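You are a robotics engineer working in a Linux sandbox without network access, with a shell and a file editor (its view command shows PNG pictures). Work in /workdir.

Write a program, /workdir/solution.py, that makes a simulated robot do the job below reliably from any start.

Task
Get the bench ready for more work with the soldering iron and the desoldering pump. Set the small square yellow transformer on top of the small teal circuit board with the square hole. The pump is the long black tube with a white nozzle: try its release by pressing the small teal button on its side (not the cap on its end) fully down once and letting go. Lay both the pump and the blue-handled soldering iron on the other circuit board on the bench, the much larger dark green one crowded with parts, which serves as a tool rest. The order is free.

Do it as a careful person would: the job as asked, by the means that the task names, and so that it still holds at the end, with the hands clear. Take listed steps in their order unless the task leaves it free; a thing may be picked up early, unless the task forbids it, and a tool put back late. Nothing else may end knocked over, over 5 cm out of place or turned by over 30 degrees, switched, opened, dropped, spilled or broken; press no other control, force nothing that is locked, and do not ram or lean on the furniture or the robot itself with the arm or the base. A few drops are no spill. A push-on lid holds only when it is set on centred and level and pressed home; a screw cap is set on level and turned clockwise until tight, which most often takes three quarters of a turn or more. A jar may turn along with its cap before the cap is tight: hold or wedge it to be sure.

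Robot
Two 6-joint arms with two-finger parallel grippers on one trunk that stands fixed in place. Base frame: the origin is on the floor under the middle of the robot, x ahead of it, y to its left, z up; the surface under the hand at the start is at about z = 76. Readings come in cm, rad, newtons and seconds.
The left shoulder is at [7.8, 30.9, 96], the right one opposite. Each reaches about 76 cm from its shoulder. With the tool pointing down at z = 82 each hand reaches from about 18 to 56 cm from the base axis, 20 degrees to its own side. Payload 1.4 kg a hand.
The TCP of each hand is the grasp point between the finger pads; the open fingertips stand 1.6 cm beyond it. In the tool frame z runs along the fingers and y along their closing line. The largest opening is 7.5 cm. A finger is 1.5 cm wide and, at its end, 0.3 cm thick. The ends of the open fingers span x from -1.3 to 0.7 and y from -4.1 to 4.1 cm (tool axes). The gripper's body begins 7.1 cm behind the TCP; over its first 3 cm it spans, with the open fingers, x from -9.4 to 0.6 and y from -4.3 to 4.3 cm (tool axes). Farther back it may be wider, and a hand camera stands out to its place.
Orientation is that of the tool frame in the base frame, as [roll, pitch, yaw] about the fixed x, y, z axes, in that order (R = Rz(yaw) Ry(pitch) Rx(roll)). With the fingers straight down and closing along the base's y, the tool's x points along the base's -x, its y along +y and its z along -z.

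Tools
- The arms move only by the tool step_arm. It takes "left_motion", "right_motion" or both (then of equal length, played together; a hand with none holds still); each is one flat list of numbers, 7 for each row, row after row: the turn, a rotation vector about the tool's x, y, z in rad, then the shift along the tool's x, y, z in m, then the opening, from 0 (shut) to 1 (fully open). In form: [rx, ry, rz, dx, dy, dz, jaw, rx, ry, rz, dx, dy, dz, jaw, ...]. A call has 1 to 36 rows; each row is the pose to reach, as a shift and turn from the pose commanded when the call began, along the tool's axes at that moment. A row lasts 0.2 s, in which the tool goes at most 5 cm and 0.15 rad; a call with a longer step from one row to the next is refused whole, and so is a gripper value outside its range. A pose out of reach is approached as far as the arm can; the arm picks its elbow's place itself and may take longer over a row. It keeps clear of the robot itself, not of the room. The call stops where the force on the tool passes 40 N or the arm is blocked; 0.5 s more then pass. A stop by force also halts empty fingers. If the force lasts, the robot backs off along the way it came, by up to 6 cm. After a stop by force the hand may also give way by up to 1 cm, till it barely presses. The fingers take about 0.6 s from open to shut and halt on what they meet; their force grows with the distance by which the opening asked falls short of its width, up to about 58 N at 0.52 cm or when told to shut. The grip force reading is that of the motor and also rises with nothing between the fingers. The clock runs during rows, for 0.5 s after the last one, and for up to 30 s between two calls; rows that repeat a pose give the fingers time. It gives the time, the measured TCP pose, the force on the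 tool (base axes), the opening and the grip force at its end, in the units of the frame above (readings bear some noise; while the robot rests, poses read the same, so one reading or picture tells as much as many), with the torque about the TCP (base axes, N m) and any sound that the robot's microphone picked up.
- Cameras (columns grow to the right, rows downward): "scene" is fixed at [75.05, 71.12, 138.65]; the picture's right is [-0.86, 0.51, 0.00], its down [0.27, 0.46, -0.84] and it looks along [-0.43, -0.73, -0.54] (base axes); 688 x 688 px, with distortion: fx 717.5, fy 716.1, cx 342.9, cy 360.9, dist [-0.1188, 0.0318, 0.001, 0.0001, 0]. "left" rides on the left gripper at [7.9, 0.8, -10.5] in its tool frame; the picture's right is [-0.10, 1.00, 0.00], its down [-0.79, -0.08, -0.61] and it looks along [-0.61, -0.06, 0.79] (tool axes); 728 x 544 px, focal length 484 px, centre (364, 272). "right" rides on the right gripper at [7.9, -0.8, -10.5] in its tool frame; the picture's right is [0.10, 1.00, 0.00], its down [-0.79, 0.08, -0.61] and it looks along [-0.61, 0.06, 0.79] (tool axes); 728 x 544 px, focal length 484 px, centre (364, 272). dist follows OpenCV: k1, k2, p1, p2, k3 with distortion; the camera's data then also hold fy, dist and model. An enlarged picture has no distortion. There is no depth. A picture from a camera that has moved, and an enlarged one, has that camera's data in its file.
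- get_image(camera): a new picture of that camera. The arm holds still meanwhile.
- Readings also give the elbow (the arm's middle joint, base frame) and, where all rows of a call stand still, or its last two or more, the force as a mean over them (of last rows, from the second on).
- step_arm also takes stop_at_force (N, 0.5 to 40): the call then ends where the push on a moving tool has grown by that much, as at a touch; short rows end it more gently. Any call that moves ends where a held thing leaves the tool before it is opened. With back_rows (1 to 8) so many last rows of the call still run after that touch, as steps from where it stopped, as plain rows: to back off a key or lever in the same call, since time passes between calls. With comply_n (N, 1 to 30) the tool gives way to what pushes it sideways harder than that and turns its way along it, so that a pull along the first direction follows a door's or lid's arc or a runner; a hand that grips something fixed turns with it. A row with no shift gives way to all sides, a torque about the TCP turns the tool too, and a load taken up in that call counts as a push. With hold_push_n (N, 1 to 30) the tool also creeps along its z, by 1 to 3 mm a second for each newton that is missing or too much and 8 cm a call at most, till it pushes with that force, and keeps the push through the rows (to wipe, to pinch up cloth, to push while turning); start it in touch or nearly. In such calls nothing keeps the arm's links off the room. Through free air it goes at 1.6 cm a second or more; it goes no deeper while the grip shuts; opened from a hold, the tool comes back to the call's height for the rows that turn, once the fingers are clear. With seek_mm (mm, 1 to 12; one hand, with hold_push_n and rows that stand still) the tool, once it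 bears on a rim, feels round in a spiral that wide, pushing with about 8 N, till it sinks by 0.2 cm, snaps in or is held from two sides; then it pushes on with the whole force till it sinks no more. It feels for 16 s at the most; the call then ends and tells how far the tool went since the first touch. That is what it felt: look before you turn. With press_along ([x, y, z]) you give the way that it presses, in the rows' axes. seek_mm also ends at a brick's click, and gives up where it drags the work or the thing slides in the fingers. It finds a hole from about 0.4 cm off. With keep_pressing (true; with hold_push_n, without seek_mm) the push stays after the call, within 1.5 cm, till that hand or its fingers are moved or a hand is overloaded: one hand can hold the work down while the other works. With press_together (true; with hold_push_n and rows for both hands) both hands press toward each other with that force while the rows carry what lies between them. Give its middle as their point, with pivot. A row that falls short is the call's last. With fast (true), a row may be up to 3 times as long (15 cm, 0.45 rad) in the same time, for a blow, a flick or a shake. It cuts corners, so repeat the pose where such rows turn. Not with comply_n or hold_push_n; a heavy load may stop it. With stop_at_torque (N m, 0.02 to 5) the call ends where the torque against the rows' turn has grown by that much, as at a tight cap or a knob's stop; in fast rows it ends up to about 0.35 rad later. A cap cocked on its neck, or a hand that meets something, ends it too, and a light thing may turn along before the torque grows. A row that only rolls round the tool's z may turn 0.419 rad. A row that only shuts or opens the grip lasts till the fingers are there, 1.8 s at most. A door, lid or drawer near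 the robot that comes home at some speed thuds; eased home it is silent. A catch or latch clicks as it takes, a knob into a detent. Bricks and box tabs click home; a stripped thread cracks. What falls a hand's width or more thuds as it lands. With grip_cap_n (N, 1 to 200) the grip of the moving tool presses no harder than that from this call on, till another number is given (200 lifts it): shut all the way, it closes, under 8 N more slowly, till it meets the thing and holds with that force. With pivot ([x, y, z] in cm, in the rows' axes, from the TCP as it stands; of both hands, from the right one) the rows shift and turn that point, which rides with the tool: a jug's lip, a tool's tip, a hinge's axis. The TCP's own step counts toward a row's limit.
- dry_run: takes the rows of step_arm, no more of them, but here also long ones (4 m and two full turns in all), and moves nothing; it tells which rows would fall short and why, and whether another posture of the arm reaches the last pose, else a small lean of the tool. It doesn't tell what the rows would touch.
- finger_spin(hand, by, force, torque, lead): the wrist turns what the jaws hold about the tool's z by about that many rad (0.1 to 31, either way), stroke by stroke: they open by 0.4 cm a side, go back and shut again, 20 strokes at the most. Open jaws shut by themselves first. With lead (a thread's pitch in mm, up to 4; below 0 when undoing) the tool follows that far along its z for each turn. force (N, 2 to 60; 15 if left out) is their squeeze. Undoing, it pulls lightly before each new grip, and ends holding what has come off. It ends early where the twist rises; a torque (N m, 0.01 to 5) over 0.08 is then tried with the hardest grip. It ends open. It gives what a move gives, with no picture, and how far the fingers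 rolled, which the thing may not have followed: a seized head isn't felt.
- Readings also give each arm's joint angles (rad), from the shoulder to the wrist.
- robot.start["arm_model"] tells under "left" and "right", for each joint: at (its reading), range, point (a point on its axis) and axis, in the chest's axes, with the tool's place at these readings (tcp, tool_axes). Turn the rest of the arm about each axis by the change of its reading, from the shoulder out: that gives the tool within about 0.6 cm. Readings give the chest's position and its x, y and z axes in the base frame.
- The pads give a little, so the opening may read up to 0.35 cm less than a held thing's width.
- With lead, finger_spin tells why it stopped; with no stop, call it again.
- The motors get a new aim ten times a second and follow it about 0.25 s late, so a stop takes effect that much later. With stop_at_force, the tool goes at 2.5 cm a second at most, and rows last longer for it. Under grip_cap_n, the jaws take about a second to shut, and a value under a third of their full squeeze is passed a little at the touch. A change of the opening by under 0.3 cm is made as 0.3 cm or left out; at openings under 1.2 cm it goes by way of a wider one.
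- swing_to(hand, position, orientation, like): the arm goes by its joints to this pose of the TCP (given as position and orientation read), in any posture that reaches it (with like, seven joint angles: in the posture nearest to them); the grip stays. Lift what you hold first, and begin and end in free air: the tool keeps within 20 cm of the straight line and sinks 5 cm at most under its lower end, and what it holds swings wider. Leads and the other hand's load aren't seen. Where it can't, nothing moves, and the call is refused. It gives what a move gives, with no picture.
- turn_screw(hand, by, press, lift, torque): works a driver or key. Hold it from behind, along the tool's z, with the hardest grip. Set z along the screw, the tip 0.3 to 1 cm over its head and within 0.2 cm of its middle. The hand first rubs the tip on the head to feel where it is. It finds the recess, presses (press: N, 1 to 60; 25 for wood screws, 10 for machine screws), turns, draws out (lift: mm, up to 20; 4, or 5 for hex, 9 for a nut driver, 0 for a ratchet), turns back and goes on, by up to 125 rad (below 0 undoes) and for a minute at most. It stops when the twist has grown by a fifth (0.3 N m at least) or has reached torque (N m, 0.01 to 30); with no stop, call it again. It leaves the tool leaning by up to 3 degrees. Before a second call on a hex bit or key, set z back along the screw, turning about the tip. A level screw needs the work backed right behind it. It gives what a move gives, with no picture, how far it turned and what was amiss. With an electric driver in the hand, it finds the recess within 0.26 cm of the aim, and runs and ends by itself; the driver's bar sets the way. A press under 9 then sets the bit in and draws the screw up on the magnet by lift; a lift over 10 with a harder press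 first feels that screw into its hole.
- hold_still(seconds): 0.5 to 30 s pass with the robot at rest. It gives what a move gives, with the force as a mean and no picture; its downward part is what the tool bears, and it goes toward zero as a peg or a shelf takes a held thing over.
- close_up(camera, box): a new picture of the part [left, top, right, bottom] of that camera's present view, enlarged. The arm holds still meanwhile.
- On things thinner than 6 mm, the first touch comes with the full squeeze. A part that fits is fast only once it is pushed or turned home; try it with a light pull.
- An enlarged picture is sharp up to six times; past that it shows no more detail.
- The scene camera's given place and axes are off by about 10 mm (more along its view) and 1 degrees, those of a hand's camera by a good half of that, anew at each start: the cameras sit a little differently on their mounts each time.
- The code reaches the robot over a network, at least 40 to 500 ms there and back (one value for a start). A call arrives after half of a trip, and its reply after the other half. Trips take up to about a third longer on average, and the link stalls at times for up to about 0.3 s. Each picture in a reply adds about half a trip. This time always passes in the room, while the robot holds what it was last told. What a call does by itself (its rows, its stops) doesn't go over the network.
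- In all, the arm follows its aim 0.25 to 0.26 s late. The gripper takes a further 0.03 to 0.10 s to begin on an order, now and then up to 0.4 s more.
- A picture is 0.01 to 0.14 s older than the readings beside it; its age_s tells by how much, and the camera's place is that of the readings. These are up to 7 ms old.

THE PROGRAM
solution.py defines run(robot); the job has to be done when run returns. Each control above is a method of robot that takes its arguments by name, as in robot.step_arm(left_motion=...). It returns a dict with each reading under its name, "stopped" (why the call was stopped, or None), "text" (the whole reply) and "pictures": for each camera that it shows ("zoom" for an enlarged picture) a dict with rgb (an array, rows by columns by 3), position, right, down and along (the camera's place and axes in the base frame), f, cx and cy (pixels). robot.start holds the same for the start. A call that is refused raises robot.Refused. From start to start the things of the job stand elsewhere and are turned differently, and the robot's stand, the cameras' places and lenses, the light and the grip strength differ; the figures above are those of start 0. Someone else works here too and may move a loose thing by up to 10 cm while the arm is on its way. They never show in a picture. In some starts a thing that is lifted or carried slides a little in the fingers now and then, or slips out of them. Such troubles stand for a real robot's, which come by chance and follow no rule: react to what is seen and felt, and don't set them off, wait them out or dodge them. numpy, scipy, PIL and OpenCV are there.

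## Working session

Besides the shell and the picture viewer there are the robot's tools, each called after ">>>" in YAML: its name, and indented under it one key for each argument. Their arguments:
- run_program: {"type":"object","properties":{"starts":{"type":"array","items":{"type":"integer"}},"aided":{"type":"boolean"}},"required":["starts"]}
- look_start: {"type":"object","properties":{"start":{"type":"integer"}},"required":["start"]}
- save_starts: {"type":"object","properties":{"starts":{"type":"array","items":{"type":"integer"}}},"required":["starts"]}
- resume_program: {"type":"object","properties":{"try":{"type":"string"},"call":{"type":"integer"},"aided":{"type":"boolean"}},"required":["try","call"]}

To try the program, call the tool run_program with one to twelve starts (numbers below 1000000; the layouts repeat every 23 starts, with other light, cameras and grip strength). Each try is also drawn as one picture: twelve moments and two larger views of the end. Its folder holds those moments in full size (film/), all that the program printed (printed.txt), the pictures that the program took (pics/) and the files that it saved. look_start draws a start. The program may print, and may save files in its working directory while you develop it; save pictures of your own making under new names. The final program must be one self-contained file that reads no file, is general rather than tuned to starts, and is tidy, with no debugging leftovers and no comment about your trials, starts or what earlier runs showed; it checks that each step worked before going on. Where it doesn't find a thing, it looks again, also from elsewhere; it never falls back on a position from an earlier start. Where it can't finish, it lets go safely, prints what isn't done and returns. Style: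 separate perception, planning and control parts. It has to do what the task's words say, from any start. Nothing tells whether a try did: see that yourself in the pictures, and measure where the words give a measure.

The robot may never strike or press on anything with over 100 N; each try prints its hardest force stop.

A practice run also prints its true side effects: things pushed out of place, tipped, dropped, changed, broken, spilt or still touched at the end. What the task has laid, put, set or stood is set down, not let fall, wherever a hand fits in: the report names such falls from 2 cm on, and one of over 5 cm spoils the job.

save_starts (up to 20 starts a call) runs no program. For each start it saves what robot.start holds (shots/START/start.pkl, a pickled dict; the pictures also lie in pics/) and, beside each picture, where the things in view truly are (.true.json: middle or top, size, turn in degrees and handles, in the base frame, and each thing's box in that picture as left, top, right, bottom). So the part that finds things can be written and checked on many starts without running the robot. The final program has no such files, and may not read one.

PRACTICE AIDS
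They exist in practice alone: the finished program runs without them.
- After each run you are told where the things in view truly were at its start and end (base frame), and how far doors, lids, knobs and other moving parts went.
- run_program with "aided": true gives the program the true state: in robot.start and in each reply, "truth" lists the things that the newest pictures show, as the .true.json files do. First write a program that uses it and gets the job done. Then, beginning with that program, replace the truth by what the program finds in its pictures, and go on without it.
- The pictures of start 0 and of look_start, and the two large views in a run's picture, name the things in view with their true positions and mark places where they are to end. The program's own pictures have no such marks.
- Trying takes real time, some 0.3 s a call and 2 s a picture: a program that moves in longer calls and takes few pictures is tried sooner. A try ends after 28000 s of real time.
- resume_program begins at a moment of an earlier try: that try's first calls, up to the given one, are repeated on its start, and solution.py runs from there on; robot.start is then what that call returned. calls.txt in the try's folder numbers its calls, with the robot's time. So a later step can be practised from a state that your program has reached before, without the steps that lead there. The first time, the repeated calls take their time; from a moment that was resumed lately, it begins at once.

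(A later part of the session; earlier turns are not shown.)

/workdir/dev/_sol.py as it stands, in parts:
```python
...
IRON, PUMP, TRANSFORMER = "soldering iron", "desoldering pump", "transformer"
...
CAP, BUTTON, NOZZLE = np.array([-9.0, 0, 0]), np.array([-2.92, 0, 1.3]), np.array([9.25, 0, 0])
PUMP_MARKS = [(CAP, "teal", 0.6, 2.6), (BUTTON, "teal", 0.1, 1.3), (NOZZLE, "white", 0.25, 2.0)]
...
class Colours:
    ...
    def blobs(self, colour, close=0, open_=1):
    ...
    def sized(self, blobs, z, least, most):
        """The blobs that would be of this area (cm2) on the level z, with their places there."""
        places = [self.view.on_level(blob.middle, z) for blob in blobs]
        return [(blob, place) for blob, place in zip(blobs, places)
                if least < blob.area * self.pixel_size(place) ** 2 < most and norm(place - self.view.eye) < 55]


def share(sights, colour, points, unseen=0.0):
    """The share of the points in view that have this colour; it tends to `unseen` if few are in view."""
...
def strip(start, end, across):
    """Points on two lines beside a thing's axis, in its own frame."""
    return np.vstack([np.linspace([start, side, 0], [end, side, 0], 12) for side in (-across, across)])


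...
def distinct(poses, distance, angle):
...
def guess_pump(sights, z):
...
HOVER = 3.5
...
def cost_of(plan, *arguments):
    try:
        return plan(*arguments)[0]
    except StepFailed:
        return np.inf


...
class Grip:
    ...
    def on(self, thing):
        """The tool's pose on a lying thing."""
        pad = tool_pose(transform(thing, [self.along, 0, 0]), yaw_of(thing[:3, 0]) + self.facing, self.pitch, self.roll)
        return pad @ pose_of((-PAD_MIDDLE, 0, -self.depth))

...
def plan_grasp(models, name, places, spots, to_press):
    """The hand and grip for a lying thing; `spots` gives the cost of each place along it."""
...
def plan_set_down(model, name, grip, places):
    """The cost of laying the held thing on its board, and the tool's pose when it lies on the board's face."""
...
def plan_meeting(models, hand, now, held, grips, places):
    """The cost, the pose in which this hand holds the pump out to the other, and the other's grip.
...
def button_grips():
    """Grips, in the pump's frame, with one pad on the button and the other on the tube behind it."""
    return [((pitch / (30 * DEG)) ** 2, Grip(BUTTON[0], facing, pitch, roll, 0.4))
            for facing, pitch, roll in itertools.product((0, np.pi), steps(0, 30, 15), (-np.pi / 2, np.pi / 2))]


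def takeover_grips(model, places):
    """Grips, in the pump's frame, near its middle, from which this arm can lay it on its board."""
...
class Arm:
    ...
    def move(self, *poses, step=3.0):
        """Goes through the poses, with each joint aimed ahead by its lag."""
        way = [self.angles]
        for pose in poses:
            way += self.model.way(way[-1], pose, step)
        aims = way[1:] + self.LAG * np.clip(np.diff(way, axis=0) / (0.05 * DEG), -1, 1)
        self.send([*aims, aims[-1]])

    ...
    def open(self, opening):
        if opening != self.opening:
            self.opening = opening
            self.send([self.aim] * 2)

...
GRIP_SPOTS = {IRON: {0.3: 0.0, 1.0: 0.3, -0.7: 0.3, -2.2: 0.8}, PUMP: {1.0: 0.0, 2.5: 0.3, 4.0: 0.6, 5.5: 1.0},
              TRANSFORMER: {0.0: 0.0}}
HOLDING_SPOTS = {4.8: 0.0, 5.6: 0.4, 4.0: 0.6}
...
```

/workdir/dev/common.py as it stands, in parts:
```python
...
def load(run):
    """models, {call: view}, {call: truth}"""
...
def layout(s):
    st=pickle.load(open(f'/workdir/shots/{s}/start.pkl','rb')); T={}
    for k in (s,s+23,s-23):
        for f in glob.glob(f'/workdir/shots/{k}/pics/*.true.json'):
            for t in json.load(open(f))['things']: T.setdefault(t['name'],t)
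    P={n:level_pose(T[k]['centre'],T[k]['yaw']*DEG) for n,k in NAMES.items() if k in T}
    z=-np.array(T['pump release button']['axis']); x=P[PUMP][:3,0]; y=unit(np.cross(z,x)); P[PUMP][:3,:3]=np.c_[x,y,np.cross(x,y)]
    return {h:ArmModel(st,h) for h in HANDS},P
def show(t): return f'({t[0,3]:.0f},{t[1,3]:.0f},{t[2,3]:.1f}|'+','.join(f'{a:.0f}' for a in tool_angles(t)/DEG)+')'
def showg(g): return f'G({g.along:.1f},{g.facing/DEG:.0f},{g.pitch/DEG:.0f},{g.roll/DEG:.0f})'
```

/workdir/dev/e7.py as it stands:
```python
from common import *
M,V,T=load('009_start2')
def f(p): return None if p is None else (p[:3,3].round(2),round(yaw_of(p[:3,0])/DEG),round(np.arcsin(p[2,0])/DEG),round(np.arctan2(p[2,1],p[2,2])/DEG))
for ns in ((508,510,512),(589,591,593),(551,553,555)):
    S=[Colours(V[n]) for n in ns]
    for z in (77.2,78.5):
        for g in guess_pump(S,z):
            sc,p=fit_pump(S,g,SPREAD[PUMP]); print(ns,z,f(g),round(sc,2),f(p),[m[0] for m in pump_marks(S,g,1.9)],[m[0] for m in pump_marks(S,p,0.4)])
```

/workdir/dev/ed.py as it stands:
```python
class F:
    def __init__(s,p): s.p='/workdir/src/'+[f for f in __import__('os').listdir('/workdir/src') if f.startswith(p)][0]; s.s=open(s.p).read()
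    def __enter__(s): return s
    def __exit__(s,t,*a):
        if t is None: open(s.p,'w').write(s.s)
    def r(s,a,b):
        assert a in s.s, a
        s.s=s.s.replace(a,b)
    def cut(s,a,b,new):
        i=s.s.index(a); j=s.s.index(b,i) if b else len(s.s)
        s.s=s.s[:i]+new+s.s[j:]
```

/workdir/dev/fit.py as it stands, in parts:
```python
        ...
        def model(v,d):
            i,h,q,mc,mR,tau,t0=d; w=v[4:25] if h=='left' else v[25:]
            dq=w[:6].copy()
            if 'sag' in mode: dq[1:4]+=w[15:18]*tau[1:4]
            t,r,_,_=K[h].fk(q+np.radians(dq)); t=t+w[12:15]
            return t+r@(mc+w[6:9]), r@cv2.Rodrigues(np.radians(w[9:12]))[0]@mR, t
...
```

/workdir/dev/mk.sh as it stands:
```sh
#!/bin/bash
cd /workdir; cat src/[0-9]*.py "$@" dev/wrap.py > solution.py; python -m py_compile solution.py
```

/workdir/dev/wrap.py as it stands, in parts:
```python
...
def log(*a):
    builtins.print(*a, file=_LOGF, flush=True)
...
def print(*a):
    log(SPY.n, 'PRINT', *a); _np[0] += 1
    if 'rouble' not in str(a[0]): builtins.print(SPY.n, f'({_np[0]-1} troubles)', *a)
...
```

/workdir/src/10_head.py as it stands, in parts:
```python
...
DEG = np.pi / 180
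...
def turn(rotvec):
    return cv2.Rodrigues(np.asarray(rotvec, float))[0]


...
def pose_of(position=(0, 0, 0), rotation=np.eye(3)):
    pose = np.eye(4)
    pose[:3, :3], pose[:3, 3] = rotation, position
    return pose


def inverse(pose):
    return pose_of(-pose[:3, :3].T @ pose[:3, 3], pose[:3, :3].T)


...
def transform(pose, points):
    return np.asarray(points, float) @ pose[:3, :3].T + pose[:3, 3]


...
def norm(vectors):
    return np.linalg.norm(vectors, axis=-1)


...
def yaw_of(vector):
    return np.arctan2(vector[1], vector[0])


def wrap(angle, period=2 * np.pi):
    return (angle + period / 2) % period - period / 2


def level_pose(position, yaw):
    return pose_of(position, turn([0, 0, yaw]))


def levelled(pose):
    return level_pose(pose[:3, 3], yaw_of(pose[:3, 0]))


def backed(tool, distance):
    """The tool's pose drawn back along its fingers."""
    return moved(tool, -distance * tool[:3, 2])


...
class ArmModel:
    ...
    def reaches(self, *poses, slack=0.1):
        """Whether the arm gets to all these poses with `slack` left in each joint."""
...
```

```bash
cd /workdir/dev && python - <<'EOF'
from ed import F
with F('30') as f:
    f.cut("def guess_pump","def fit_pump",'''def guess_pump(sights, z):
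    guesses = []
    for sight, roll in itertools.product(sights, (0, -105 * DEG, 105 * DEG)):
        rolled = pose_of(rotation=turn([roll, 0, 0]))
        spots = transform(rolled, [CAP, BUTTON, NOZZLE])
        seen = [[place for _, place in sight.sized(sight.blobs(colour), z + spot[2], least, most)]
                for spot, (_, colour, least, most) in zip(spots, PUMP_MARKS)]
        for i, j in itertools.combinations(range(3), 2):
            span = spots[j] - spots[i]
            for a, b in itertools.product(seen[i], seen[j]):
                if abs(norm(b - a) - norm(span)) < 0.8 + 0.07 * norm(span):
                    guess = level_pose(a, yaw_of(b - a) - yaw_of(span)) @ pose_of(-spots[i])
                    guesses.append((share([sight], "dark", transform(guess, strip(-2.5, 7, 0.6))), guess @ rolled))
    guesses.sort(key=lambda guess: -guess[0])
    return distinct([guess for black, guess in guesses if black > 0.5], 0.7, 0.07)[:12]


''')
EOF
OMP_NUM_THREADS=1 python e7.py | awk '{print}' | grep -v ') -0\.' | cut -c1-150 | head -8
cat > plan2.py <<'EOF'
from common import *
rng=np.random.default_rng(int(sys.argv[1]))
for k in range(int(sys.argv[2])):
    s=rng.integers(23); M,P=layout(s)
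    h,g=plan_grasp(M,IRON,P,GRIP_SPOTS[IRON],False); c,tool=plan_set_down(M[h],IRON,g,P); P[IRON]=levelled(tool@inverse(g.pose))
    u=rng.random(); pos=P[PUMP][:3,3]*(1-u)+u*np.array([47,0,77.1])+np.r_[rng.normal(0,4,2),0]
    y0=yaw_of(P[PUMP][:3,0]); yaw=y0+u*wrap(np.pi-y0)+rng.normal(0,0.4); roll=rng.choice([-115,115,115,-115,90,-60,0])
    P[PUMP]=level_pose(pos,yaw)@pose_of(rotation=turn([roll*DEG,0,0])); name=PUMP
    out=[s,pos[:2].round(),round(yaw/DEG),roll]; t=time.time()
    try:
        h,g=plan_grasp(M,name,P,HOLDING_SPOTS,True)
        out.append(f'| {h[0]} {showg(g)}')
        held=inverse(g.on(P[name]))@P[name]
        c,st,g2=plan_meeting(M,h,None,held,button_grips(),P); out.append(f'M{c:.1f}{show(st)}')
        if h=='left' and cost_of(plan_set_down,M[h],name,g,P)>1.5:
            c,st2,g=plan_meeting(M,h,st,held,takeover_grips(M['right'],P),P); h='right'; out.append(f'H{c:.1f}{"=" if st2 is st else ""}')
        c,tool=plan_set_down(M[h],name,g,P); out.append(f'S{c:.1f}')
    except StepFailed as e: out.append('FAIL '+str(e))
    print(*out,f'{time.time()-t:.0f}s',flush=True)
EOF
export OMP_NUM_THREADS=1 OPENBLAS_NUM_THREADS=1; (timeout 500 python plan2.py 1 14 > /tmp/p1 2>&1 &  sleep 2; timeout 500 python plan2.py 2 14 > /tmp/p2 2>&1; wait); cat /tmp/p1 /tmp/p2
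```

```text
(508, 510, 512) 77.2 (array([ 41.84, -14.99,  77.2 ]), -98, 0, 105) 0.69 (array([ 41.45, -15.39,  77.39]), -96, 0, 72) [1, 2, 1, 2, 1] [1, 2, 1, 2, 1]
(508, 510, 512) 78.5 (array([ 41.25, -15.53,  78.5 ]), -98, 0, 105) 0.67 (array([ 41.49, -15.39,  77.79]), -97, -2, 95) [1, 2, 1, 2, 1] [1, 2, 1, 2, 1
(508, 510, 512) 78.5 (array([ 41.02, -15.44,  78.5 ]), -55, 0, -105) 0.14 (array([ 41.36, -15.19,  79.04]), -60, 3, -147) [1, 2, 1, 1] [1, 2, 1, 1]
(508, 510, 512) 78.5 (array([ 46.65, -24.09,  78.5 ]), 175, 0, -105) 0.0 (array([ 46.65, -24.09,  78.5 ]), 175, 0, -105) [1] [1]
(589, 591, 593) 77.2 (array([ 41.82, -15.  ,  77.2 ]), -98, 0, 105) 0.59 (array([ 41.47, -15.37,  77.3 ]), -96, 0, 71) [1, 1, 2, 1] [1, 1, 2, 1]
(589, 591, 593) 77.2 (array([ 47.73, -22.76,  77.2 ]), 163, 0, -105) 0.01 (array([ 46.82, -23.29,  77.63]), 159, 0, -36) [1, 2] [1, 2]
(589, 591, 593) 78.5 (array([ 41.23, -15.55,  78.5 ]), -98, 0, 105) 0.58 (array([ 41.42, -15.37,  78.03]), -97, -1, 109) [1, 1, 2, 1] [1, 1, 2, 1]
(589, 591, 593) 78.5 (array([ 40.42, -16.8 ,  78.5 ]), -89, 0, 0) 0.58 (array([ 41.47, -15.37,  77.84]), -97, -1, 99) [1, 1, 2, 1] [1, 1, 2, 1]
10 [49. -5.] -155 -115 | r G(4.8,180,0,0) M5.1(40,-1,84.2|-0,-0,80) S0.1 3s
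19 [48.  3.] -157 115 | l G(4.8,180,0,0) M5.1(40,1,84.2|-0,-0,-80) H5.3 S0.1 4s
19 [39.  4.] -148 -60 | l G(4.0,180,0,0) M4.8(40,1,84.2|-0,-0,-80) FAIL there is no way to bring both hands to the pump 4s
2 [45. 13.] -115 -115 | r G(4.8,180,15,0) M5.1(39,-1,84.2|-0,15,80) S0.1 3s
0 [50.  6.] -177 -60 | l G(4.8,180,0,0) M4.8(40,1,84.2|-0,-0,-80) FAIL there is no way to bring both hands to the pump 8s
2 [45.  9.] -137 -60 | l G(4.8,180,0,0) M4.8(40,1,84.2|-0,-0,-80) FAIL there is no way to bring both hands to the pump 7s
6 [48. 13.] -123 -115 | r G(4.8,180,20,0) M5.1(39,-1,84.2|-0,20,80) S0.0 4s
9 [41. 13.] -130 -115 | r G(4.8,180,10,0) M5.1(40,-1,84.2|-0,10,80) S0.0 4s
17 [47. -1.] -144 -60 | l G(4.8,180,0,0) M4.8(40,1,84.2|-0,-0,-80) FAIL there is no way to bring both hands to the pump 9s
15 [46.  5.] -141 -115 | r G(4.8,180,5,0) M5.1(40,-1,84.2|-0,5,80) S0.4 4s
17 [50.  4.] -83 -60 | r G(4.8,0,-10,0) M4.8(44,-1,84.4|-0,-10,72) S0.9 2s
5 [47. -2.] -175 -60 | l G(4.8,180,0,0) M4.8(40,1,84.2|-0,-0,-80) FAIL there is no way to bring both hands to the pump 7s
21 [43.  1.] -134 -115 | l G(4.0,0,15,5) M4.8(43,1,84.4|-0,15,-72) S0.5 4s
10 [53. -3.] -146 115 | l G(4.8,180,35,-5) M5.5(44,2,84.3|-15,35,-80) H5.0= S0.1 11s
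19 [38. -2.] -74 115 | r G(4.8,0,0,0) M5.1(49,-1,84.2|-0,-0,80) S0.1 3s
18 [55.  8.] -99 -60 | l G(4.8,180,0,-5) M5.1(40,1,84.3|-0,-0,-80) H8.2 S1.1 8s
7 [43. 13.] -158 -115 | r G(4.8,180,15,0) M5.1(39,-1,84.2|-0,15,80) S0.0 4s
5 [45.  1.] -198 90 | r G(4.8,180,0,-5) M8.5(40,-1,86.1|-0,-0,88) S0.3 5s
7 [47. 11.] -196 115 | l G(4.0,180,0,0) M5.1(40,1,84.2|-0,-0,-80) H5.2 S0.0 6s
20 [43.  5.] -168 0 | r G(4.8,180,0,0) M1.0(40,-1,82.1|-0,-0,48) S0.3 1s
22 [51.  5.] -168 115 | l G(4.8,180,0,0) M5.1(40,1,84.2|-0,-0,-80) S1.2 3s
10 [54. -0.] -151 115 | l G(4.8,180,15,-5) M5.4(40,2,84.3|-15,15,-80) H4.9= S0.1 6s
11 [44.  1.] -148 0 | r G(4.0,180,0,0) M1.0(40,-1,82.1|-0,-0,48) S0.1 2s
14 [48. -3.] -108 115 | l G(4.8,180,-5,-5) M5.6(40,1,84.3|-0,-5,-80) FAIL there is no way to bring both hands to the pump 6s
12 [51. 11.] -129 90 | r G(4.8,180,20,-5) M8.3(45,-2,86.1|15,20,88) S0.0 5s
15 [49.  3.] -167 0 | r G(4.8,180,10,0) M1.0(40,-1,82.1|-0,10,48) S0.4 2s
22 [45. 11.] -111 115 | l G(4.8,180,0,0) M5.1(40,1,84.2|-0,-0,-80) S1.2 3s
8 [41. 11.] -131 -115 | r G(4.8,180,5,0) M5.1(35,-1,84.2|-0,5,80) S0.2 3s
```

```bash
cd /workdir/dev && python - <<'EOF'
from ed import F
with F('60') as f:
    f.r("TRIES = 5","TRIES = 3\nROUNDS = 5")
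    f.r("            for _ in range(3):\n                if all(","            for _ in range(ROUNDS):\n                if all(")
with F('50') as f:
    f.cut("    def let_go",None,'''    def back_off(self, distance, step):
        """Draws the hand back along its fingers, as far as the arm can."""
        poses = (backed(self.pose, share * distance) for share in (1, 0.7, 0.4))
        self.move(next((pose for pose in poses if self.model.reaches(pose, slack=0)), self.pose), step=step)

    def let_go(self):
        """Opens the fingers just enough, and draws them clear before opening farther."""
        width = self.width
        self.open(width + 0.9)
        self.back_off(1.2, step=0.4)
        self.open(width + 2.5)
        self.back_off(HOVER, step=1.0)


''')
with F('60') as f:
    f.r("helper.move(backed(helper.pose, HOVER + 1), step=0.8)","helper.back_off(HOVER + 1, step=0.8)")
    f.r("holder.move(backed(holder.pose, 2 * HOVER), step=0.8)","holder.back_off(2 * HOVER, step=0.8)")
EOF
cat > sum.py <<'EOF'
import sys,glob,pickle,re,numpy as np
for pat in sys.argv[1:]:
  for run in sorted(glob.glob(f'/workdir/runs/{pat}*'),key=lambda r:int(r.split('start')[-1])):
    L=open(run+'/log.txt').read().split('\n')
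    print(run.split('/')[-1],' | '.join(re.sub('PRINT |Trouble: |the |; the commanded.*|stopped in ','',l)[:90] for l in L if 'PRINT' in l or 'Error' in l))
    T=pickle.load(open(run+'/log.pkl','rb'))['calls'][-1]['truth']
    if T:
        out=[]
        for a,b in (('soldering iron','wide green scrap board'),('desoldering pump','wide green scrap board'),('small transformer','power circuit board')):
            y=np.radians(T[b]['yaw']); d=np.subtract(T[a]['centre'],T[b]['centre'])
            out.append(f"{a.split()[1][:4]} ({d[0]*np.cos(y)+d[1]*np.sin(y):.1f},{-d[0]*np.sin(y)+d[1]*np.cos(y):.1f},{T[a]['centre'][2]:.1f}) {(T[a]['yaw']-T[b]['yaw']+90)%180-90:.0f}")
        print('      ',*out,'| notfound',sum(' note ' in l and 'False' in l for l in L),'disagree',sum('agrees_with  False' in l for l in L))
EOF
./mk.sh
```

```text
(no output)
```

>>> run_program:
  starts: [0,1,4,5,6,7,8,10,11,12]
  aided: true

```text
start 0: the program ran to its end; ended at 949 s after 470 calls; force stops 0; side effects: none; picture: runs/010_start0/film.png
truly, at the start (base frame, cm): small transformer middle [38.5, 20.9, 76.6], turned 172.0 degrees; power circuit board middle [33.4, -4.3, 76.9], turned 88.0 degrees; pump release button middle [43.1, 6.1, 78.1], slid to -0.0 (shut 0.0, open 0.2); desoldering pump middle [43.8, 3.2, 77.1], turned -89.0 degrees; wide green scrap board middle [42.1, -36.6, 76.8], turned -95.0 degrees; soldering iron middle [54.3, -11.9, 77.1], turned 2.0 degrees; iron temperature wheel middle [48.3, -12.1, 77.6], turned to 25.0 degrees (shut -125.0, open 125.0); pump plunger middle [43.6, 10.9, 77.1], slid to -0.0 (shut 0.0, open 4.0); soldering iron cord middle [61.0, -1.2, 76.8]; white solvent dish middle [64.0, -39.0, 77.7], turned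 -90.0 degrees; steel parts dish middle [72.0, -28.0, 77.0], turned -90.0 degrees
truly, at the end (base frame, cm): small transformer middle [34.8, -3.2, 78.3], turned -135.0 degrees; power circuit board middle [33.4, -4.3, 76.9], turned 88.0 degrees; pump release button middle [37.1, -39.0, 76.9], slid to -0.0 (shut 0.0, open 0.2); desoldering pump middle [38.3, -36.4, 78.1], turned 81.0 degrees; wide green scrap board middle [42.1, -36.6, 76.8], turned -95.0 degrees; soldering iron middle [44.8, -36.5, 78.1], turned -88.0 degrees; pump plunger middle [37.1, -44.0, 77.3], slid to -0.0 (shut 0.0, open 4.0); iron temperature wheel middle [44.6, -30.5, 78.2], turned to 25.0 degrees (shut -125.0, open 125.0); white solvent dish middle [64.0, -39.0, 77.7], turned -90.0 degrees
truly, parts that move: pump release button slides from 0 (shut) to 2 (open) mm: -0 at the start, -0 to 2 on the way, -0 at the end; iron temperature wheel turns from -125 (shut) to 125 (open) degrees: 25 at the start, 25 to 25 on the way, 25 at the end; pump plunger slides from 0 (shut) to 40 (open) mm: -0 at the start, -0 to -0 on the way, -0 at the end; nipper handle turns from 0 (shut) to 30 (open) degrees: 29.8 at the start, 29.8 to 29.8 on the way, 29.8 at the end; bench outlet switch turns from -12 (shut) to 12 (open) degrees: -12 at the start, -12 to -12 on the way, -12 at the end
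470 (6 troubles) The job is done.

start 1: the program ran to its end; ended at 1599 s after 891 calls; force stops 0; side effects: none; picture: runs/010_start1/film.png
truly, at the start (base frame, cm): small transformer middle [29.2, 13.1, 76.6], turned 93.0 degrees; power circuit board middle [36.8, 2.3, 76.9], turned 7.0 degrees; pump release button middle [48.6, 25.1, 78.1], slid to -0.0 (shut 0.0, open 0.2); desoldering pump middle [47.4, 22.4, 77.1], turned -124.0 degrees; wide green scrap board middle [42.1, -22.2, 76.8], turned 96.0 degrees; soldering iron middle [59.1, -0.8, 77.1], turned -170.0 degrees; pump plunger middle [51.7, 28.8, 77.1], slid to -0.0 (shut 0.0, open 4.0); large screwdriver middle [76.0, 33.5, 77.1], turned -15.0 degrees; iron temperature wheel middle [65.0, 0.0, 77.6], turned to 25.0 degrees (shut -125.0, open 125.0); soldering iron cord middle [73.1, 15.4, 76.7]; nipper handle middle [76.6, 34.0, 77.8], turned to 29.8 degrees (shut 0.0, open 30.0)
truly, at the end (base frame, cm): small transformer middle [37.4, 0.4, 78.3], turned 39.0 degrees; power circuit board middle [36.8, 2.3, 76.9], turned 8.0 degrees; pump release button middle [40.3, -25.3, 78.0], slid to -0.0 (shut 0.0, open 0.2); desoldering pump middle [37.8, -23.5, 78.6], turned 124.0 degrees; wide green scrap board middle [41.2, -21.8, 76.8], turned 108.0 degrees; soldering iron middle [44.5, -21.6, 78.1], turned -86.0 degrees; pump plunger middle [42.1, -29.9, 78.6], slid to -0.0 (shut 0.0, open 4.0); iron temperature wheel middle [44.6, -15.6, 78.0], turned to 25.0 degrees (shut -125.0, open 125.0); white solvent dish middle [64.0, -29.0, 77.7], turned -90.0 degrees
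truly, parts that move: pump release button slides from 0 (shut) to 2 (open) mm: -0 at the start, -0 to 2 on the way, -0 at the end; pump plunger slides from 0 (shut) to 40 (open) mm: -0 at the start, -0 to -0 on the way, -0 at the end; iron temperature wheel turns from -125 (shut) to 125 (open) degrees: 25 at the start, 25 to 25 on the way, 25 at the end; nipper handle turns from 0 (shut) to 30 (open) degrees: 29.8 at the start, 29.8 to 29.8 on the way, 29.8 at the end; bench outlet switch turns from -12 (shut) to 12 (open) degrees: -12 at the start, -12 to -12 on the way, -12 at the end
891 (7 troubles) The job is done.

start 4: the program ran to its end; ended at 597 s after 337 calls; force stops 0; side effects: none; picture: runs/010_start4/film.png
truly, at the start (base frame, cm): small transformer middle [44.9, 11.6, 76.6], turned 78.0 degrees; power circuit board middle [36.8, -2.7, 76.9], turned -163.0 degrees; pump release button middle [52.7, 15.1, 78.1], slid to -0.0 (shut 0.0, open 0.2); desoldering pump middle [53.3, 12.2, 77.1], turned -90.0 degrees; wide green scrap board middle [43.1, -25.2, 76.8], turned 46.0 degrees; soldering iron middle [65.5, -7.7, 77.1], turned 173.0 degrees; pump plunger middle [53.3, 19.9, 77.1], slid to -0.0 (shut 0.0, open 4.0); iron temperature wheel middle [71.5, -8.6, 77.6], turned to 25.0 degrees (shut -125.0, open 125.0)
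truly, at the end (base frame, cm): small transformer middle [35.7, -1.9, 78.3], turned 137.0 degrees; power circuit board middle [36.8, -2.7, 76.9], turned -163.0 degrees; pump release button middle [37.7, -25.7, 77.7], slid to -0.0 (shut 0.0, open 0.2); desoldering pump middle [40.5, -24.3, 78.1], turned 49.0 degrees; wide green scrap board middle [43.1, -25.2, 76.8], turned 46.0 degrees; soldering iron middle [44.6, -27.6, 78.1], turned -136.0 degrees; pump plunger middle [35.4, -30.1, 77.6], slid to -0.0 (shut 0.0, open 4.0); iron temperature wheel middle [49.2, -23.6, 78.2], turned to 25.0 degrees (shut -125.0, open 125.0)
truly, parts that move: pump release button slides from 0 (shut) to 2 (open) mm: -0 at the start, -0 to 2 on the way, -0 at the end; pump plunger slides from 0 (shut) to 40 (open) mm: -0 at the start, -0 to -0 on the way, -0 at the end; iron temperature wheel turns from -125 (shut) to 125 (open) degrees: 25 at the start, 25 to 25 on the way, 25 at the end; nipper handle turns from 0 (shut) to 30 (open) degrees: 29.8 at the start, 29.8 to 29.8 on the way, 29.8 at the end; bench outlet switch turns from -12 (shut) to 12 (open) degrees: -12 at the start, -12 to -12 on the way, -12 at the end
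337 (3 troubles) The job is done.

start 5: the program ran to its end; ended at 5599 s after 3377 calls; force stops 0; side effects: transformer was dropped, not set down; small transformer was let fall 75 cm into its place; picture: runs/010_start5/film.png
truly, at the start (base frame, cm): small transformer middle [36.4, 15.4, 76.6], turned -148.0 degrees; power circuit board middle [31.0, 4.3, 76.9], turned -102.0 degrees; pump release button middle [46.3, 21.3, 77.9], slid to -0.0 (shut 0.0, open 0.2); desoldering pump middle [47.1, 18.4, 77.1], turned -91.0 degrees; wide green scrap board middle [40.0, -26.2, 76.8], turned 89.0 degrees; soldering iron middle [52.0, -7.4, 77.1], turned 3.0 degrees; iron temperature wheel middle [46.0, -7.9, 77.7], turned to 25.0 degrees (shut -125.0, open 125.0); pump plunger middle [47.1, 26.1, 77.1], slid to -0.0 (shut 0.0, open 4.0); soldering iron cord middle [60.7, 7.6, 76.9]
truly, at the end (base frame, cm): power circuit board middle [31.0, 4.3, 76.9], turned -102.0 degrees; pump release button middle [38.8, -29.3, 77.6], slid to -0.0 (shut 0.0, open 0.2); desoldering pump middle [37.7, -26.4, 78.0], turned 88.0 degrees; wide green scrap board middle [40.0, -26.2, 76.8], turned 89.0 degrees; soldering iron middle [42.5, -26.2, 78.4], turned -89.0 degrees; pump plunger middle [37.5, -34.1, 77.1], slid to -0.0 (shut 0.0, open 4.0); iron temperature wheel middle [42.1, -20.2, 78.6], turned to 25.0 degrees (shut -125.0, open 125.0); white solvent dish middle [64.0, -34.0, 77.7], turned -90.0 degrees
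truly, parts that move: pump release button slides from 0 (shut) to 2 (open) mm: -0 at the start, -0 to 2 on the way, -0 at the end; iron temperature wheel turns from -125 (shut) to 125 (open) degrees: 25 at the start, 25 to 25 on the way, 25 at the end; pump plunger slides from 0 (shut) to 40 (open) mm: -0 at the start, -0 to -0 on the way, -0 at the end; nipper handle turns from 0 (shut) to 30 (open) degrees: 29.8 at the start, 29.8 to 29.8 on the way, 29.8 at the end; bench outlet switch turns from -12 (shut) to 12 (open) degrees: -12 at the start, -12 to -12 on the way, -12 at the end; tweezer leaf turns from 0 (shut) to 3 (open) degrees: 3.2 at the start, 3.2 to 3.2 on the way, 3.2 at the end
3377 (21 troubles) Not done: the transformer is not on the teal board

start 6: the program ran to its end; ended at 500 s after 291 calls; force stops 0; side effects: none; picture: runs/010_start6/film.png
truly, at the start (base frame, cm): small transformer middle [43.8, 15.6, 76.6], turned 144.0 degrees; power circuit board middle [37.6, 3.1, 76.9], turned -76.0 degrees; pump release button middle [51.5, 15.8, 78.1], slid to -0.0 (shut 0.0, open 0.2); desoldering pump middle [53.1, 13.4, 77.1], turned -69.0 degrees; wide green scrap board middle [42.6, -25.6, 76.8], turned -9.0 degrees; soldering iron middle [55.4, -6.8, 77.1], turned -178.0 degrees; pump plunger middle [50.2, 20.5, 77.1], slid to -0.0 (shut 0.0, open 4.0); iron temperature wheel middle [61.4, -6.8, 77.6], turned to 25.0 degrees (shut -125.0, open 125.0); large screwdriver middle [81.0, 28.5, 77.1], turned -15.0 degrees
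truly, at the end (base frame, cm): small transformer middle [36.6, 1.8, 78.3], turned 134.0 degrees; power circuit board middle [37.6, 3.1, 76.9], turned -76.0 degrees; pump release button middle [39.6, -21.5, 78.3], slid to -0.0 (shut 0.0, open 0.2); desoldering pump middle [42.4, -22.9, 78.1], turned -6.0 degrees; wide green scrap board middle [42.7, -25.5, 76.8], turned -9.0 degrees; soldering iron middle [41.6, -27.9, 78.3], turned 171.0 degrees; pump plunger middle [34.8, -22.1, 77.6], slid to -0.0 (shut 0.0, open 4.0); iron temperature wheel middle [47.5, -28.9, 78.6], turned to 25.0 degrees (shut -125.0, open 125.0)
truly, parts that move: pump release button slides from 0 (shut) to 2 (open) mm: -0 at the start, -0 to 2 on the way, -0 at the end; pump plunger slides from 0 (shut) to 40 (open) mm: -0 at the start, -0 to -0 on the way, -0 at the end; iron temperature wheel turns from -125 (shut) to 125 (open) degrees: 25 at the start, 25 to 25 on the way, 25 at the end; nipper handle turns from 0 (shut) to 30 (open) degrees: 29.8 at the start, 29.8 to 29.8 on the way, 29.8 at the end; bench outlet switch turns from -12 (shut) to 12 (open) degrees: -12 at the start, -12 to -12 on the way, -12 at the end; tweezer leaf turns from 0 (shut) to 3 (open) degrees: 3.2 at the start, 3.2 to 3.2 on the way, 3.2 at the end
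291 (0 troubles) The job is done.

start 7: the program ran to its end; ended at 5543 s after 3117 calls; force stops 1, the hardest at 40 N; side effects: transformer on the floor; transformer was dropped, not set down; picture: runs/010_start7/film.png
truly, at the start (base frame, cm): small transformer middle [43.2, 30.2, 76.6], turned -20.0 degrees; power circuit board middle [35.8, 7.6, 76.9], turned -102.0 degrees; pump release button middle [46.7, 20.3, 78.1], slid to -0.0 (shut 0.0, open 0.2); desoldering pump middle [44.0, 19.0, 77.1], turned -166.0 degrees; wide green scrap board middle [44.4, -25.6, 76.8], turned -170.0 degrees; soldering iron middle [57.4, 1.7, 77.1], turned 0.0 degrees; iron temperature wheel middle [51.3, 1.5, 77.8], turned to 25.0 degrees (shut -125.0, open 125.0); pump plunger middle [51.5, 20.9, 77.1], slid to -0.0 (shut 0.0, open 4.0)
truly, at the end (base frame, cm): small transformer middle [-30.9, 49.8, 0.6], turned -54.0 degrees; power circuit board middle [35.1, 6.9, 76.8], turned -115.0 degrees; pump release button middle [46.9, -23.4, 77.9], slid to -0.0 (shut 0.0, open 0.2); desoldering pump middle [43.9, -22.7, 78.0], turned -171.0 degrees; wide green scrap board middle [44.5, -25.8, 76.8], turned -169.0 degrees; soldering iron middle [45.9, -28.0, 77.9], turned 8.0 degrees; iron temperature wheel middle [40.0, -28.8, 79.1], turned to 25.0 degrees (shut -125.0, open 125.0); pump plunger middle [51.5, -21.5, 78.7], slid to -0.0 (shut 0.0, open 4.0); soldering iron cord middle [58.9, -8.0, 77.3]
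truly, parts that move: pump release button slides from 0 (shut) to 2 (open) mm: -0 at the start, -0 to 2 on the way, -0 at the end; iron temperature wheel turns from -125 (shut) to 125 (open) degrees: 25 at the start, 25 to 25 on the way, 25 at the end; pump plunger slides from 0 (shut) to 40 (open) mm: -0 at the start, -0 to -0 on the way, -0 at the end; nipper handle turns from 0 (shut) to 30 (open) degrees: 29.8 at the start, 29.8 to 29.8 on the way, 29.8 at the end
3117 (21 troubles) Not done: the transformer is not on the teal board

start 8: the program ran to its end; ended at 575 s after 322 calls; force stops 0; side effects: none; picture: runs/010_start8/film.png
truly, at the start (base frame, cm): small transformer middle [42.7, 9.0, 76.6], turned 80.0 degrees; power circuit board middle [34.7, -2.2, 76.9], turned -80.0 degrees; pump release button middle [53.0, 14.2, 78.1], slid to -0.0 (shut 0.0, open 0.2); desoldering pump middle [53.4, 11.3, 77.1], turned -93.0 degrees; wide green scrap board middle [43.5, -21.8, 76.8], turned 89.0 degrees; soldering iron middle [58.9, -4.0, 77.1], turned 176.0 degrees; pump plunger middle [53.8, 19.0, 77.1], slid to -0.0 (shut 0.0, open 4.0); large screwdriver middle [76.0, 28.5, 77.1], turned -15.0 degrees; iron temperature wheel middle [64.9, -4.2, 77.6], turned to 25.0 degrees (shut -125.0, open 125.0)
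truly, at the end (base frame, cm): small transformer middle [33.4, -3.6, 78.3], turned 39.0 degrees; power circuit board middle [34.7, -2.2, 76.9], turned -80.0 degrees; pump release button middle [40.0, -25.1, 78.2], slid to -0.0 (shut 0.0, open 0.2); desoldering pump middle [41.0, -22.2, 78.1], turned 93.0 degrees; wide green scrap board middle [43.5, -21.8, 76.8], turned 89.0 degrees; soldering iron middle [46.2, -22.4, 78.2], turned -91.0 degrees; pump plunger middle [41.4, -29.9, 77.6], slid to -0.0 (shut 0.0, open 4.0); iron temperature wheel middle [46.2, -16.4, 78.6], turned to 25.0 degrees (shut -125.0, open 125.0); white solvent dish middle [64.0, -34.0, 77.7], turned -90.0 degrees; large screwdriver middle [76.0, 28.5, 77.1], turned -15.0 degrees
truly, parts that move: pump release button slides from 0 (shut) to 2 (open) mm: -0 at the start, -0 to 2 on the way, -0 at the end; pump plunger slides from 0 (shut) to 40 (open) mm: -0 at the start, -0 to -0 on the way, -0 at the end; iron temperature wheel turns from -125 (shut) to 125 (open) degrees: 25 at the start, 25 to 25 on the way, 25 at the end; nipper handle turns from 0 (shut) to 30 (open) degrees: 29.8 at the start, 29.8 to 29.8 on the way, 29.8 at the end; bench outlet switch turns from -12 (shut) to 12 (open) degrees: -12 at the start, -12 to -12 on the way, -12 at the end; tweezer leaf turns from 0 (shut) to 3 (open) degrees: 3.2 at the start, 3.2 to 3.2 on the way, 3.2 at the end
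322 (1 troubles) The job is done.

start 10: the program ran to its end; ended at 1640 s after 566 calls; force stops 0; side effects: desoldering pump was let fall 3 cm into its place; picture: runs/010_start10/film.png
truly, at the start (base frame, cm): small transformer middle [40.3, 11.5, 76.6], turned 159.0 degrees; power circuit board middle [36.0, -6.3, 76.9], turned -99.0 degrees; pump release button middle [54.7, 11.8, 78.0], slid to -0.0 (shut 0.0, open 0.2); desoldering pump middle [54.9, 8.9, 77.1], turned -101.0 degrees; wide green scrap board middle [44.0, -35.3, 76.8], turned 56.0 degrees; soldering iron middle [57.3, -8.2, 77.1], turned 0.0 degrees; iron temperature wheel middle [51.3, -8.4, 77.7], turned to 25.0 degrees (shut -125.0, open 125.0); pump plunger middle [56.4, 16.4, 77.2], slid to -0.0 (shut 0.0, open 4.0); soldering iron cord middle [67.3, 6.1, 76.7]; white solvent dish middle [69.0, -39.0, 77.7], turned -90.0 degrees
truly, at the end (base frame, cm): small transformer middle [36.1, -8.9, 78.2], turned 135.0 degrees; power circuit board middle [36.0, -6.3, 76.9], turned -99.0 degrees; pump release button middle [58.5, -21.7, 76.5], slid to -0.0 (shut 0.0, open 0.2); desoldering pump middle [61.6, -21.9, 77.1], turned 16.0 degrees; wide green scrap board middle [44.0, -35.3, 76.8], turned 56.0 degrees; soldering iron middle [46.6, -36.6, 78.0], turned 41.0 degrees; iron temperature wheel middle [42.2, -40.5, 79.4], turned to 25.0 degrees (shut -125.0, open 125.0); pump plunger middle [54.1, -24.0, 77.1], slid to -0.0 (shut 0.0, open 4.0); soldering iron cord middle [59.8, -20.0, 77.2]
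truly, parts that move: pump release button slides from 0 (shut) to 2 (open) mm: -0 at the start, -0 to -0 on the way, -0 at the end; iron temperature wheel turns from -125 (shut) to 125 (open) degrees: 25 at the start, 25 to 25 on the way, 25 at the end; pump plunger slides from 0 (shut) to 40 (open) mm: -0 at the start, -0 to -0 on the way, -0 at the end; nipper handle turns from 0 (shut) to 30 (open) degrees: 29.8 at the start, 29.8 to 29.8 on the way, 29.8 at the end; bench outlet switch turns from -12 (shut) to 12 (open) degrees: -12 at the start, -12 to -12 on the way, -12 at the end
566 (15 troubles) Not done: the desoldering pump is not on the green board; the pump's release is not tried

start 11: the program ran to its end; ended at 884 s after 434 calls; force stops 0; side effects: none; picture: runs/010_start11/film.png
truly, at the start (base frame, cm): small transformer middle [29.5, 12.7, 76.6], turned 96.0 degrees; power circuit board middle [31.7, -0.9, 76.9], turned 14.0 degrees; pump release button middle [44.5, 14.8, 77.9], slid to -0.0 (shut 0.0, open 0.2); desoldering pump middle [46.6, 12.6, 77.1], turned -63.0 degrees; wide green scrap board middle [42.0, -26.5, 76.8], turned 69.0 degrees; soldering iron middle [52.4, -8.3, 77.1], turned 0.0 degrees; iron temperature wheel middle [46.3, -8.5, 77.7], turned to 25.0 degrees (shut -125.0, open 125.0); pump plunger middle [43.0, 19.5, 77.1], slid to -0.0 (shut 0.0, open 4.0); soldering iron cord middle [61.5, 5.6, 77.0]; large screwdriver middle [76.0, 23.5, 77.1], turned -15.0 degrees
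truly, at the end (base frame, cm): small transformer middle [33.1, -2.0, 78.3], turned 43.0 degrees; power circuit board middle [31.7, -1.0, 76.9], turned 13.0 degrees; pump release button middle [36.8, -33.0, 76.9], slid to -0.0 (shut 0.0, open 0.2); desoldering pump middle [38.2, -30.5, 78.1], turned 72.0 degrees; wide green scrap board middle [43.5, -31.4, 76.8], turned 73.0 degrees; soldering iron middle [46.6, -32.3, 78.1], turned -110.0 degrees; pump plunger middle [35.8, -37.8, 77.5], slid to -0.0 (shut 0.0, open 4.0); iron temperature wheel middle [48.0, -26.5, 76.9], turned to 25.0 degrees (shut -125.0, open 125.0); white solvent dish middle [64.0, -39.0, 77.7], turned -90.0 degrees; soldering iron cord middle [61.6, -12.2, 77.3]; large screwdriver middle [76.0, 23.5, 77.1], turned -15.0 degrees
truly, parts that move: pump release button slides from 0 (shut) to 2 (open) mm: -0 at the start, -0 to 0.9 on the way, -0 at the end; iron temperature wheel turns from -125 (shut) to 125 (open) degrees: 25 at the start, 25 to 25 on the way, 25 at the end; pump plunger slides from 0 (shut) to 40 (open) mm: -0 at the start, -0 to -0 on the way, -0 at the end; nipper handle turns from 0 (shut) to 30 (open) degrees: 29.8 at the start, 29.8 to 29.8 on the way, 29.8 at the end; bench outlet switch turns from -12 (shut) to 12 (open) degrees: -12 at the start, -12 to -12 on the way, -12 at the end; tweezer leaf turns from 0 (shut) to 3 (open) degrees: 3.2 at the start, 3.2 to 3.2 on the way, 3.2 at the end
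434 (4 troubles) The job is done.

start 12: the program ran to its end; ended at 567 s after 266 calls; force stops 0; side effects: none; picture: runs/010_start12/film.png
truly, at the start (base frame, cm): small transformer middle [37.8, 18.9, 76.6], turned 24.0 degrees; power circuit board middle [39.3, 0.9, 76.9], turned -149.0 degrees; pump release button middle [52.7, 15.1, 78.1], slid to -0.0 (shut 0.0, open 0.2); desoldering pump middle [53.3, 12.2, 77.1], turned -90.0 degrees; wide green scrap board middle [46.0, -28.6, 76.8], turned -143.0 degrees; soldering iron middle [60.8, -6.1, 77.1], turned 168.0 degrees; pump plunger middle [53.3, 19.9, 77.1], slid to -0.0 (shut 0.0, open 4.0); iron temperature wheel middle [66.7, -7.6, 77.6], turned to 25.0 degrees (shut -125.0, open 125.0); large screwdriver middle [81.0, 28.5, 77.1], turned -15.0 degrees; soldering iron cord middle [77.3, 7.5, 76.7]
truly, at the end (base frame, cm): small transformer middle [37.3, 1.2, 78.3], turned -45.0 degrees; power circuit board middle [39.3, 0.9, 76.9], turned -149.0 degrees; pump release button middle [41.0, -27.0, 77.8], slid to -0.0 (shut 0.0, open 0.2); desoldering pump middle [44.0, -26.3, 78.1], turned 35.0 degrees; wide green scrap board middle [46.2, -28.7, 76.8], turned -144.0 degrees; soldering iron middle [46.6, -31.2, 78.2], turned -143.0 degrees; pump plunger middle [37.7, -30.7, 77.6], slid to -0.0 (shut 0.0, open 4.0); iron temperature wheel middle [51.6, -27.7, 78.2], turned to 25.0 degrees (shut -125.0, open 125.0)
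truly, parts that move: pump release button slides from 0 (shut) to 2 (open) mm: -0 at the start, -0 to 2 on the way, -0 at the end; pump plunger slides from 0 (shut) to 40 (open) mm: -0 at the start, -0 to -0 on the way, -0 at the end; iron temperature wheel turns from -125 (shut) to 125 (open) degrees: 25 at the start, 25 to 25 on the way, 25 at the end; nipper handle turns from 0 (shut) to 30 (open) degrees: 29.8 at the start, 29.8 to 29.8 on the way, 29.8 at the end; bench outlet switch turns from -12 (shut) to 12 (open) degrees: -12 at the start, -12 to -12 on the way, -12 at the end
266 (0 troubles) The job is done.
```

```bash
cd /workdir && python dev/sum.py 010 | cut -c1-700; du -sh runs; rm -rf runs/010_*/pics runs/009_*/pics runs/008_*/pics
```

```text
010_start0 168 transformer is no longer where it was seen | 185 transformer is no longer where it was seen | 202 transformer is no longer where it was seen | 257 transformer is no longer where it was seen | 274 transformer is no longer where it was seen | 294 transformer is no longer where it was seen | 470 The job is done.
       iron (-0.3,2.7,78.1) 7 pump (0.1,-3.8,78.1) -4 tran (1.1,-1.4,78.3) -43 | notfound 8 disagree 0
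010_start1 142 second hand does not get to pump | 147 a pose is out of arm's reach | 386 desoldering pump is not to be found | 491 desoldering pump is not to be found | 640 desoldering pump is not to be found | 749 fingers are 2.9 cm apart and do not hold desoldering pump | 826 desoldering pump is not to be found | 891 The job is done.
       iron (-0.8,-3.2,78.1) -14 pump (-0.6,3.8,78.6) 16 tran (0.3,-2.0,78.3) 31 | notfound 13 disagree 3
010_start4 135 there is no way to bring both hands to pump | 141 a pose is out of arm's reach | 179 right arm stopped: row 6 (right hand): held thing left tool | 337 The job is done.
       iron (-0.7,-2.7,78.1) -2 pump (-1.2,2.5,78.1) 3 tran (0.8,-1.1,78.3) -60 | notfound 0 disagree 0
010_start5 192 transformer is no longer where it was seen | 227 right arm stopped: out of reach | 230 right arm stopped: out of reach | 410 transformer is not to be found | 584 transformer is not to be found | 783 transformer is not to be found | 957 transformer is not to be found | 1131 transformer is not to be found | 1305 transformer is not to be found | 1504 transformer is not to be found | 1642 transformer is not to be found | 1816 transformer is not to be found | 1954 transformer is not to be found | 2153 transformer is not to be found | 2327 transformer is not to be found | 2465 transformer is not to be found | 2644 transformer is not to be found | 2848 transformer is not to be found 
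       iron (0.0,-2.5,78.4) 2 pump (-0.2,2.3,78.0) -1 tran (0.5,-10.0,5.2) -13 | notfound 142 disagree 1
010_start6 291 The job is done.
       iron (-0.7,-2.5,78.3) 0 pump (-0.7,2.5,78.1) 3 tran (1.0,-1.3,78.3) 30 | notfound 0 disagree 3
010_start7 123 right arm stopped: row 1 (right hand): force on tool passed its limit at 40 N (reading | 175 second hand finds no way to pump | 298 transformer is no longer where it was seen | 325 transformer is no longer where it was seen | 361 left arm stopped: row 7 (left hand): held thing left tool | 444 left arm stopped: row 9 (left hand): held thing left tool | 606 transformer is not to be found | 780 transformer is not to be found | 954 transformer is not to be found | 1153 transformer is not to be found | 1327 transformer is not to be found | 1501 transformer is not to be found | 1675 transformer is not to be found | 1874 transformer is not to be found | 2048 transformer is not to be 
       iron (-1.0,2.4,77.9) -3 pump (-0.0,-3.2,78.0) -2 tran (-11.0,-77.9,0.6) 61 | notfound 133 disagree 2
010_start8 100 soldering iron is not to be found | 322 The job is done.
       iron (-0.6,-2.7,78.2) 0 pump (-0.4,2.5,78.1) 4 tran (1.2,-1.5,78.3) -61 | notfound 2 disagree 0
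010_start10 113 desoldering pump is no longer where it was seen | 129 desoldering pump is no longer where it was seen | 157 right arm stopped: row 7 (right hand): held thing left tool | 278 there is no way to grasp desoldering pump | 296 there is no way to grasp desoldering pump | 309 there is no way to grasp desoldering pump | 358 there is no way to grasp desoldering pump | 371 there is no way to grasp desoldering pump | 384 there is no way to grasp desoldering pump | 439 there is no way to grasp desoldering pump | 452 there is no way to grasp desoldering pump | 465 there is no way to grasp desoldering pump | 514 there is no way to grasp desoldering pump | 527 there is no way to grasp desol
       iron (0.4,-2.9,78.0) -15 pump (21.0,-7.1,77.1) -40 tran (2.6,0.5,78.2) 54 | notfound 3 disagree 3
010_start11 64 a pose is out of arm's reach | 100 a pose is out of arm's reach | 137 right arm stopped: row 7 (right hand): held thing left tool | 171 desoldering pump is no longer where it was seen | 434 The job is done.
       iron (0.0,-3.2,78.1) -3 pump (-0.7,5.3,78.1) -1 tran (1.1,-1.3,78.3) 30 | notfound 1 disagree 1
010_start12 266 The job is done.
       iron (1.1,2.3,78.2) 1 pump (0.4,-3.2,78.1) -1 tran (1.6,-1.3,78.3) -76 | notfound 0 disagree 0
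4.5G	runs
```

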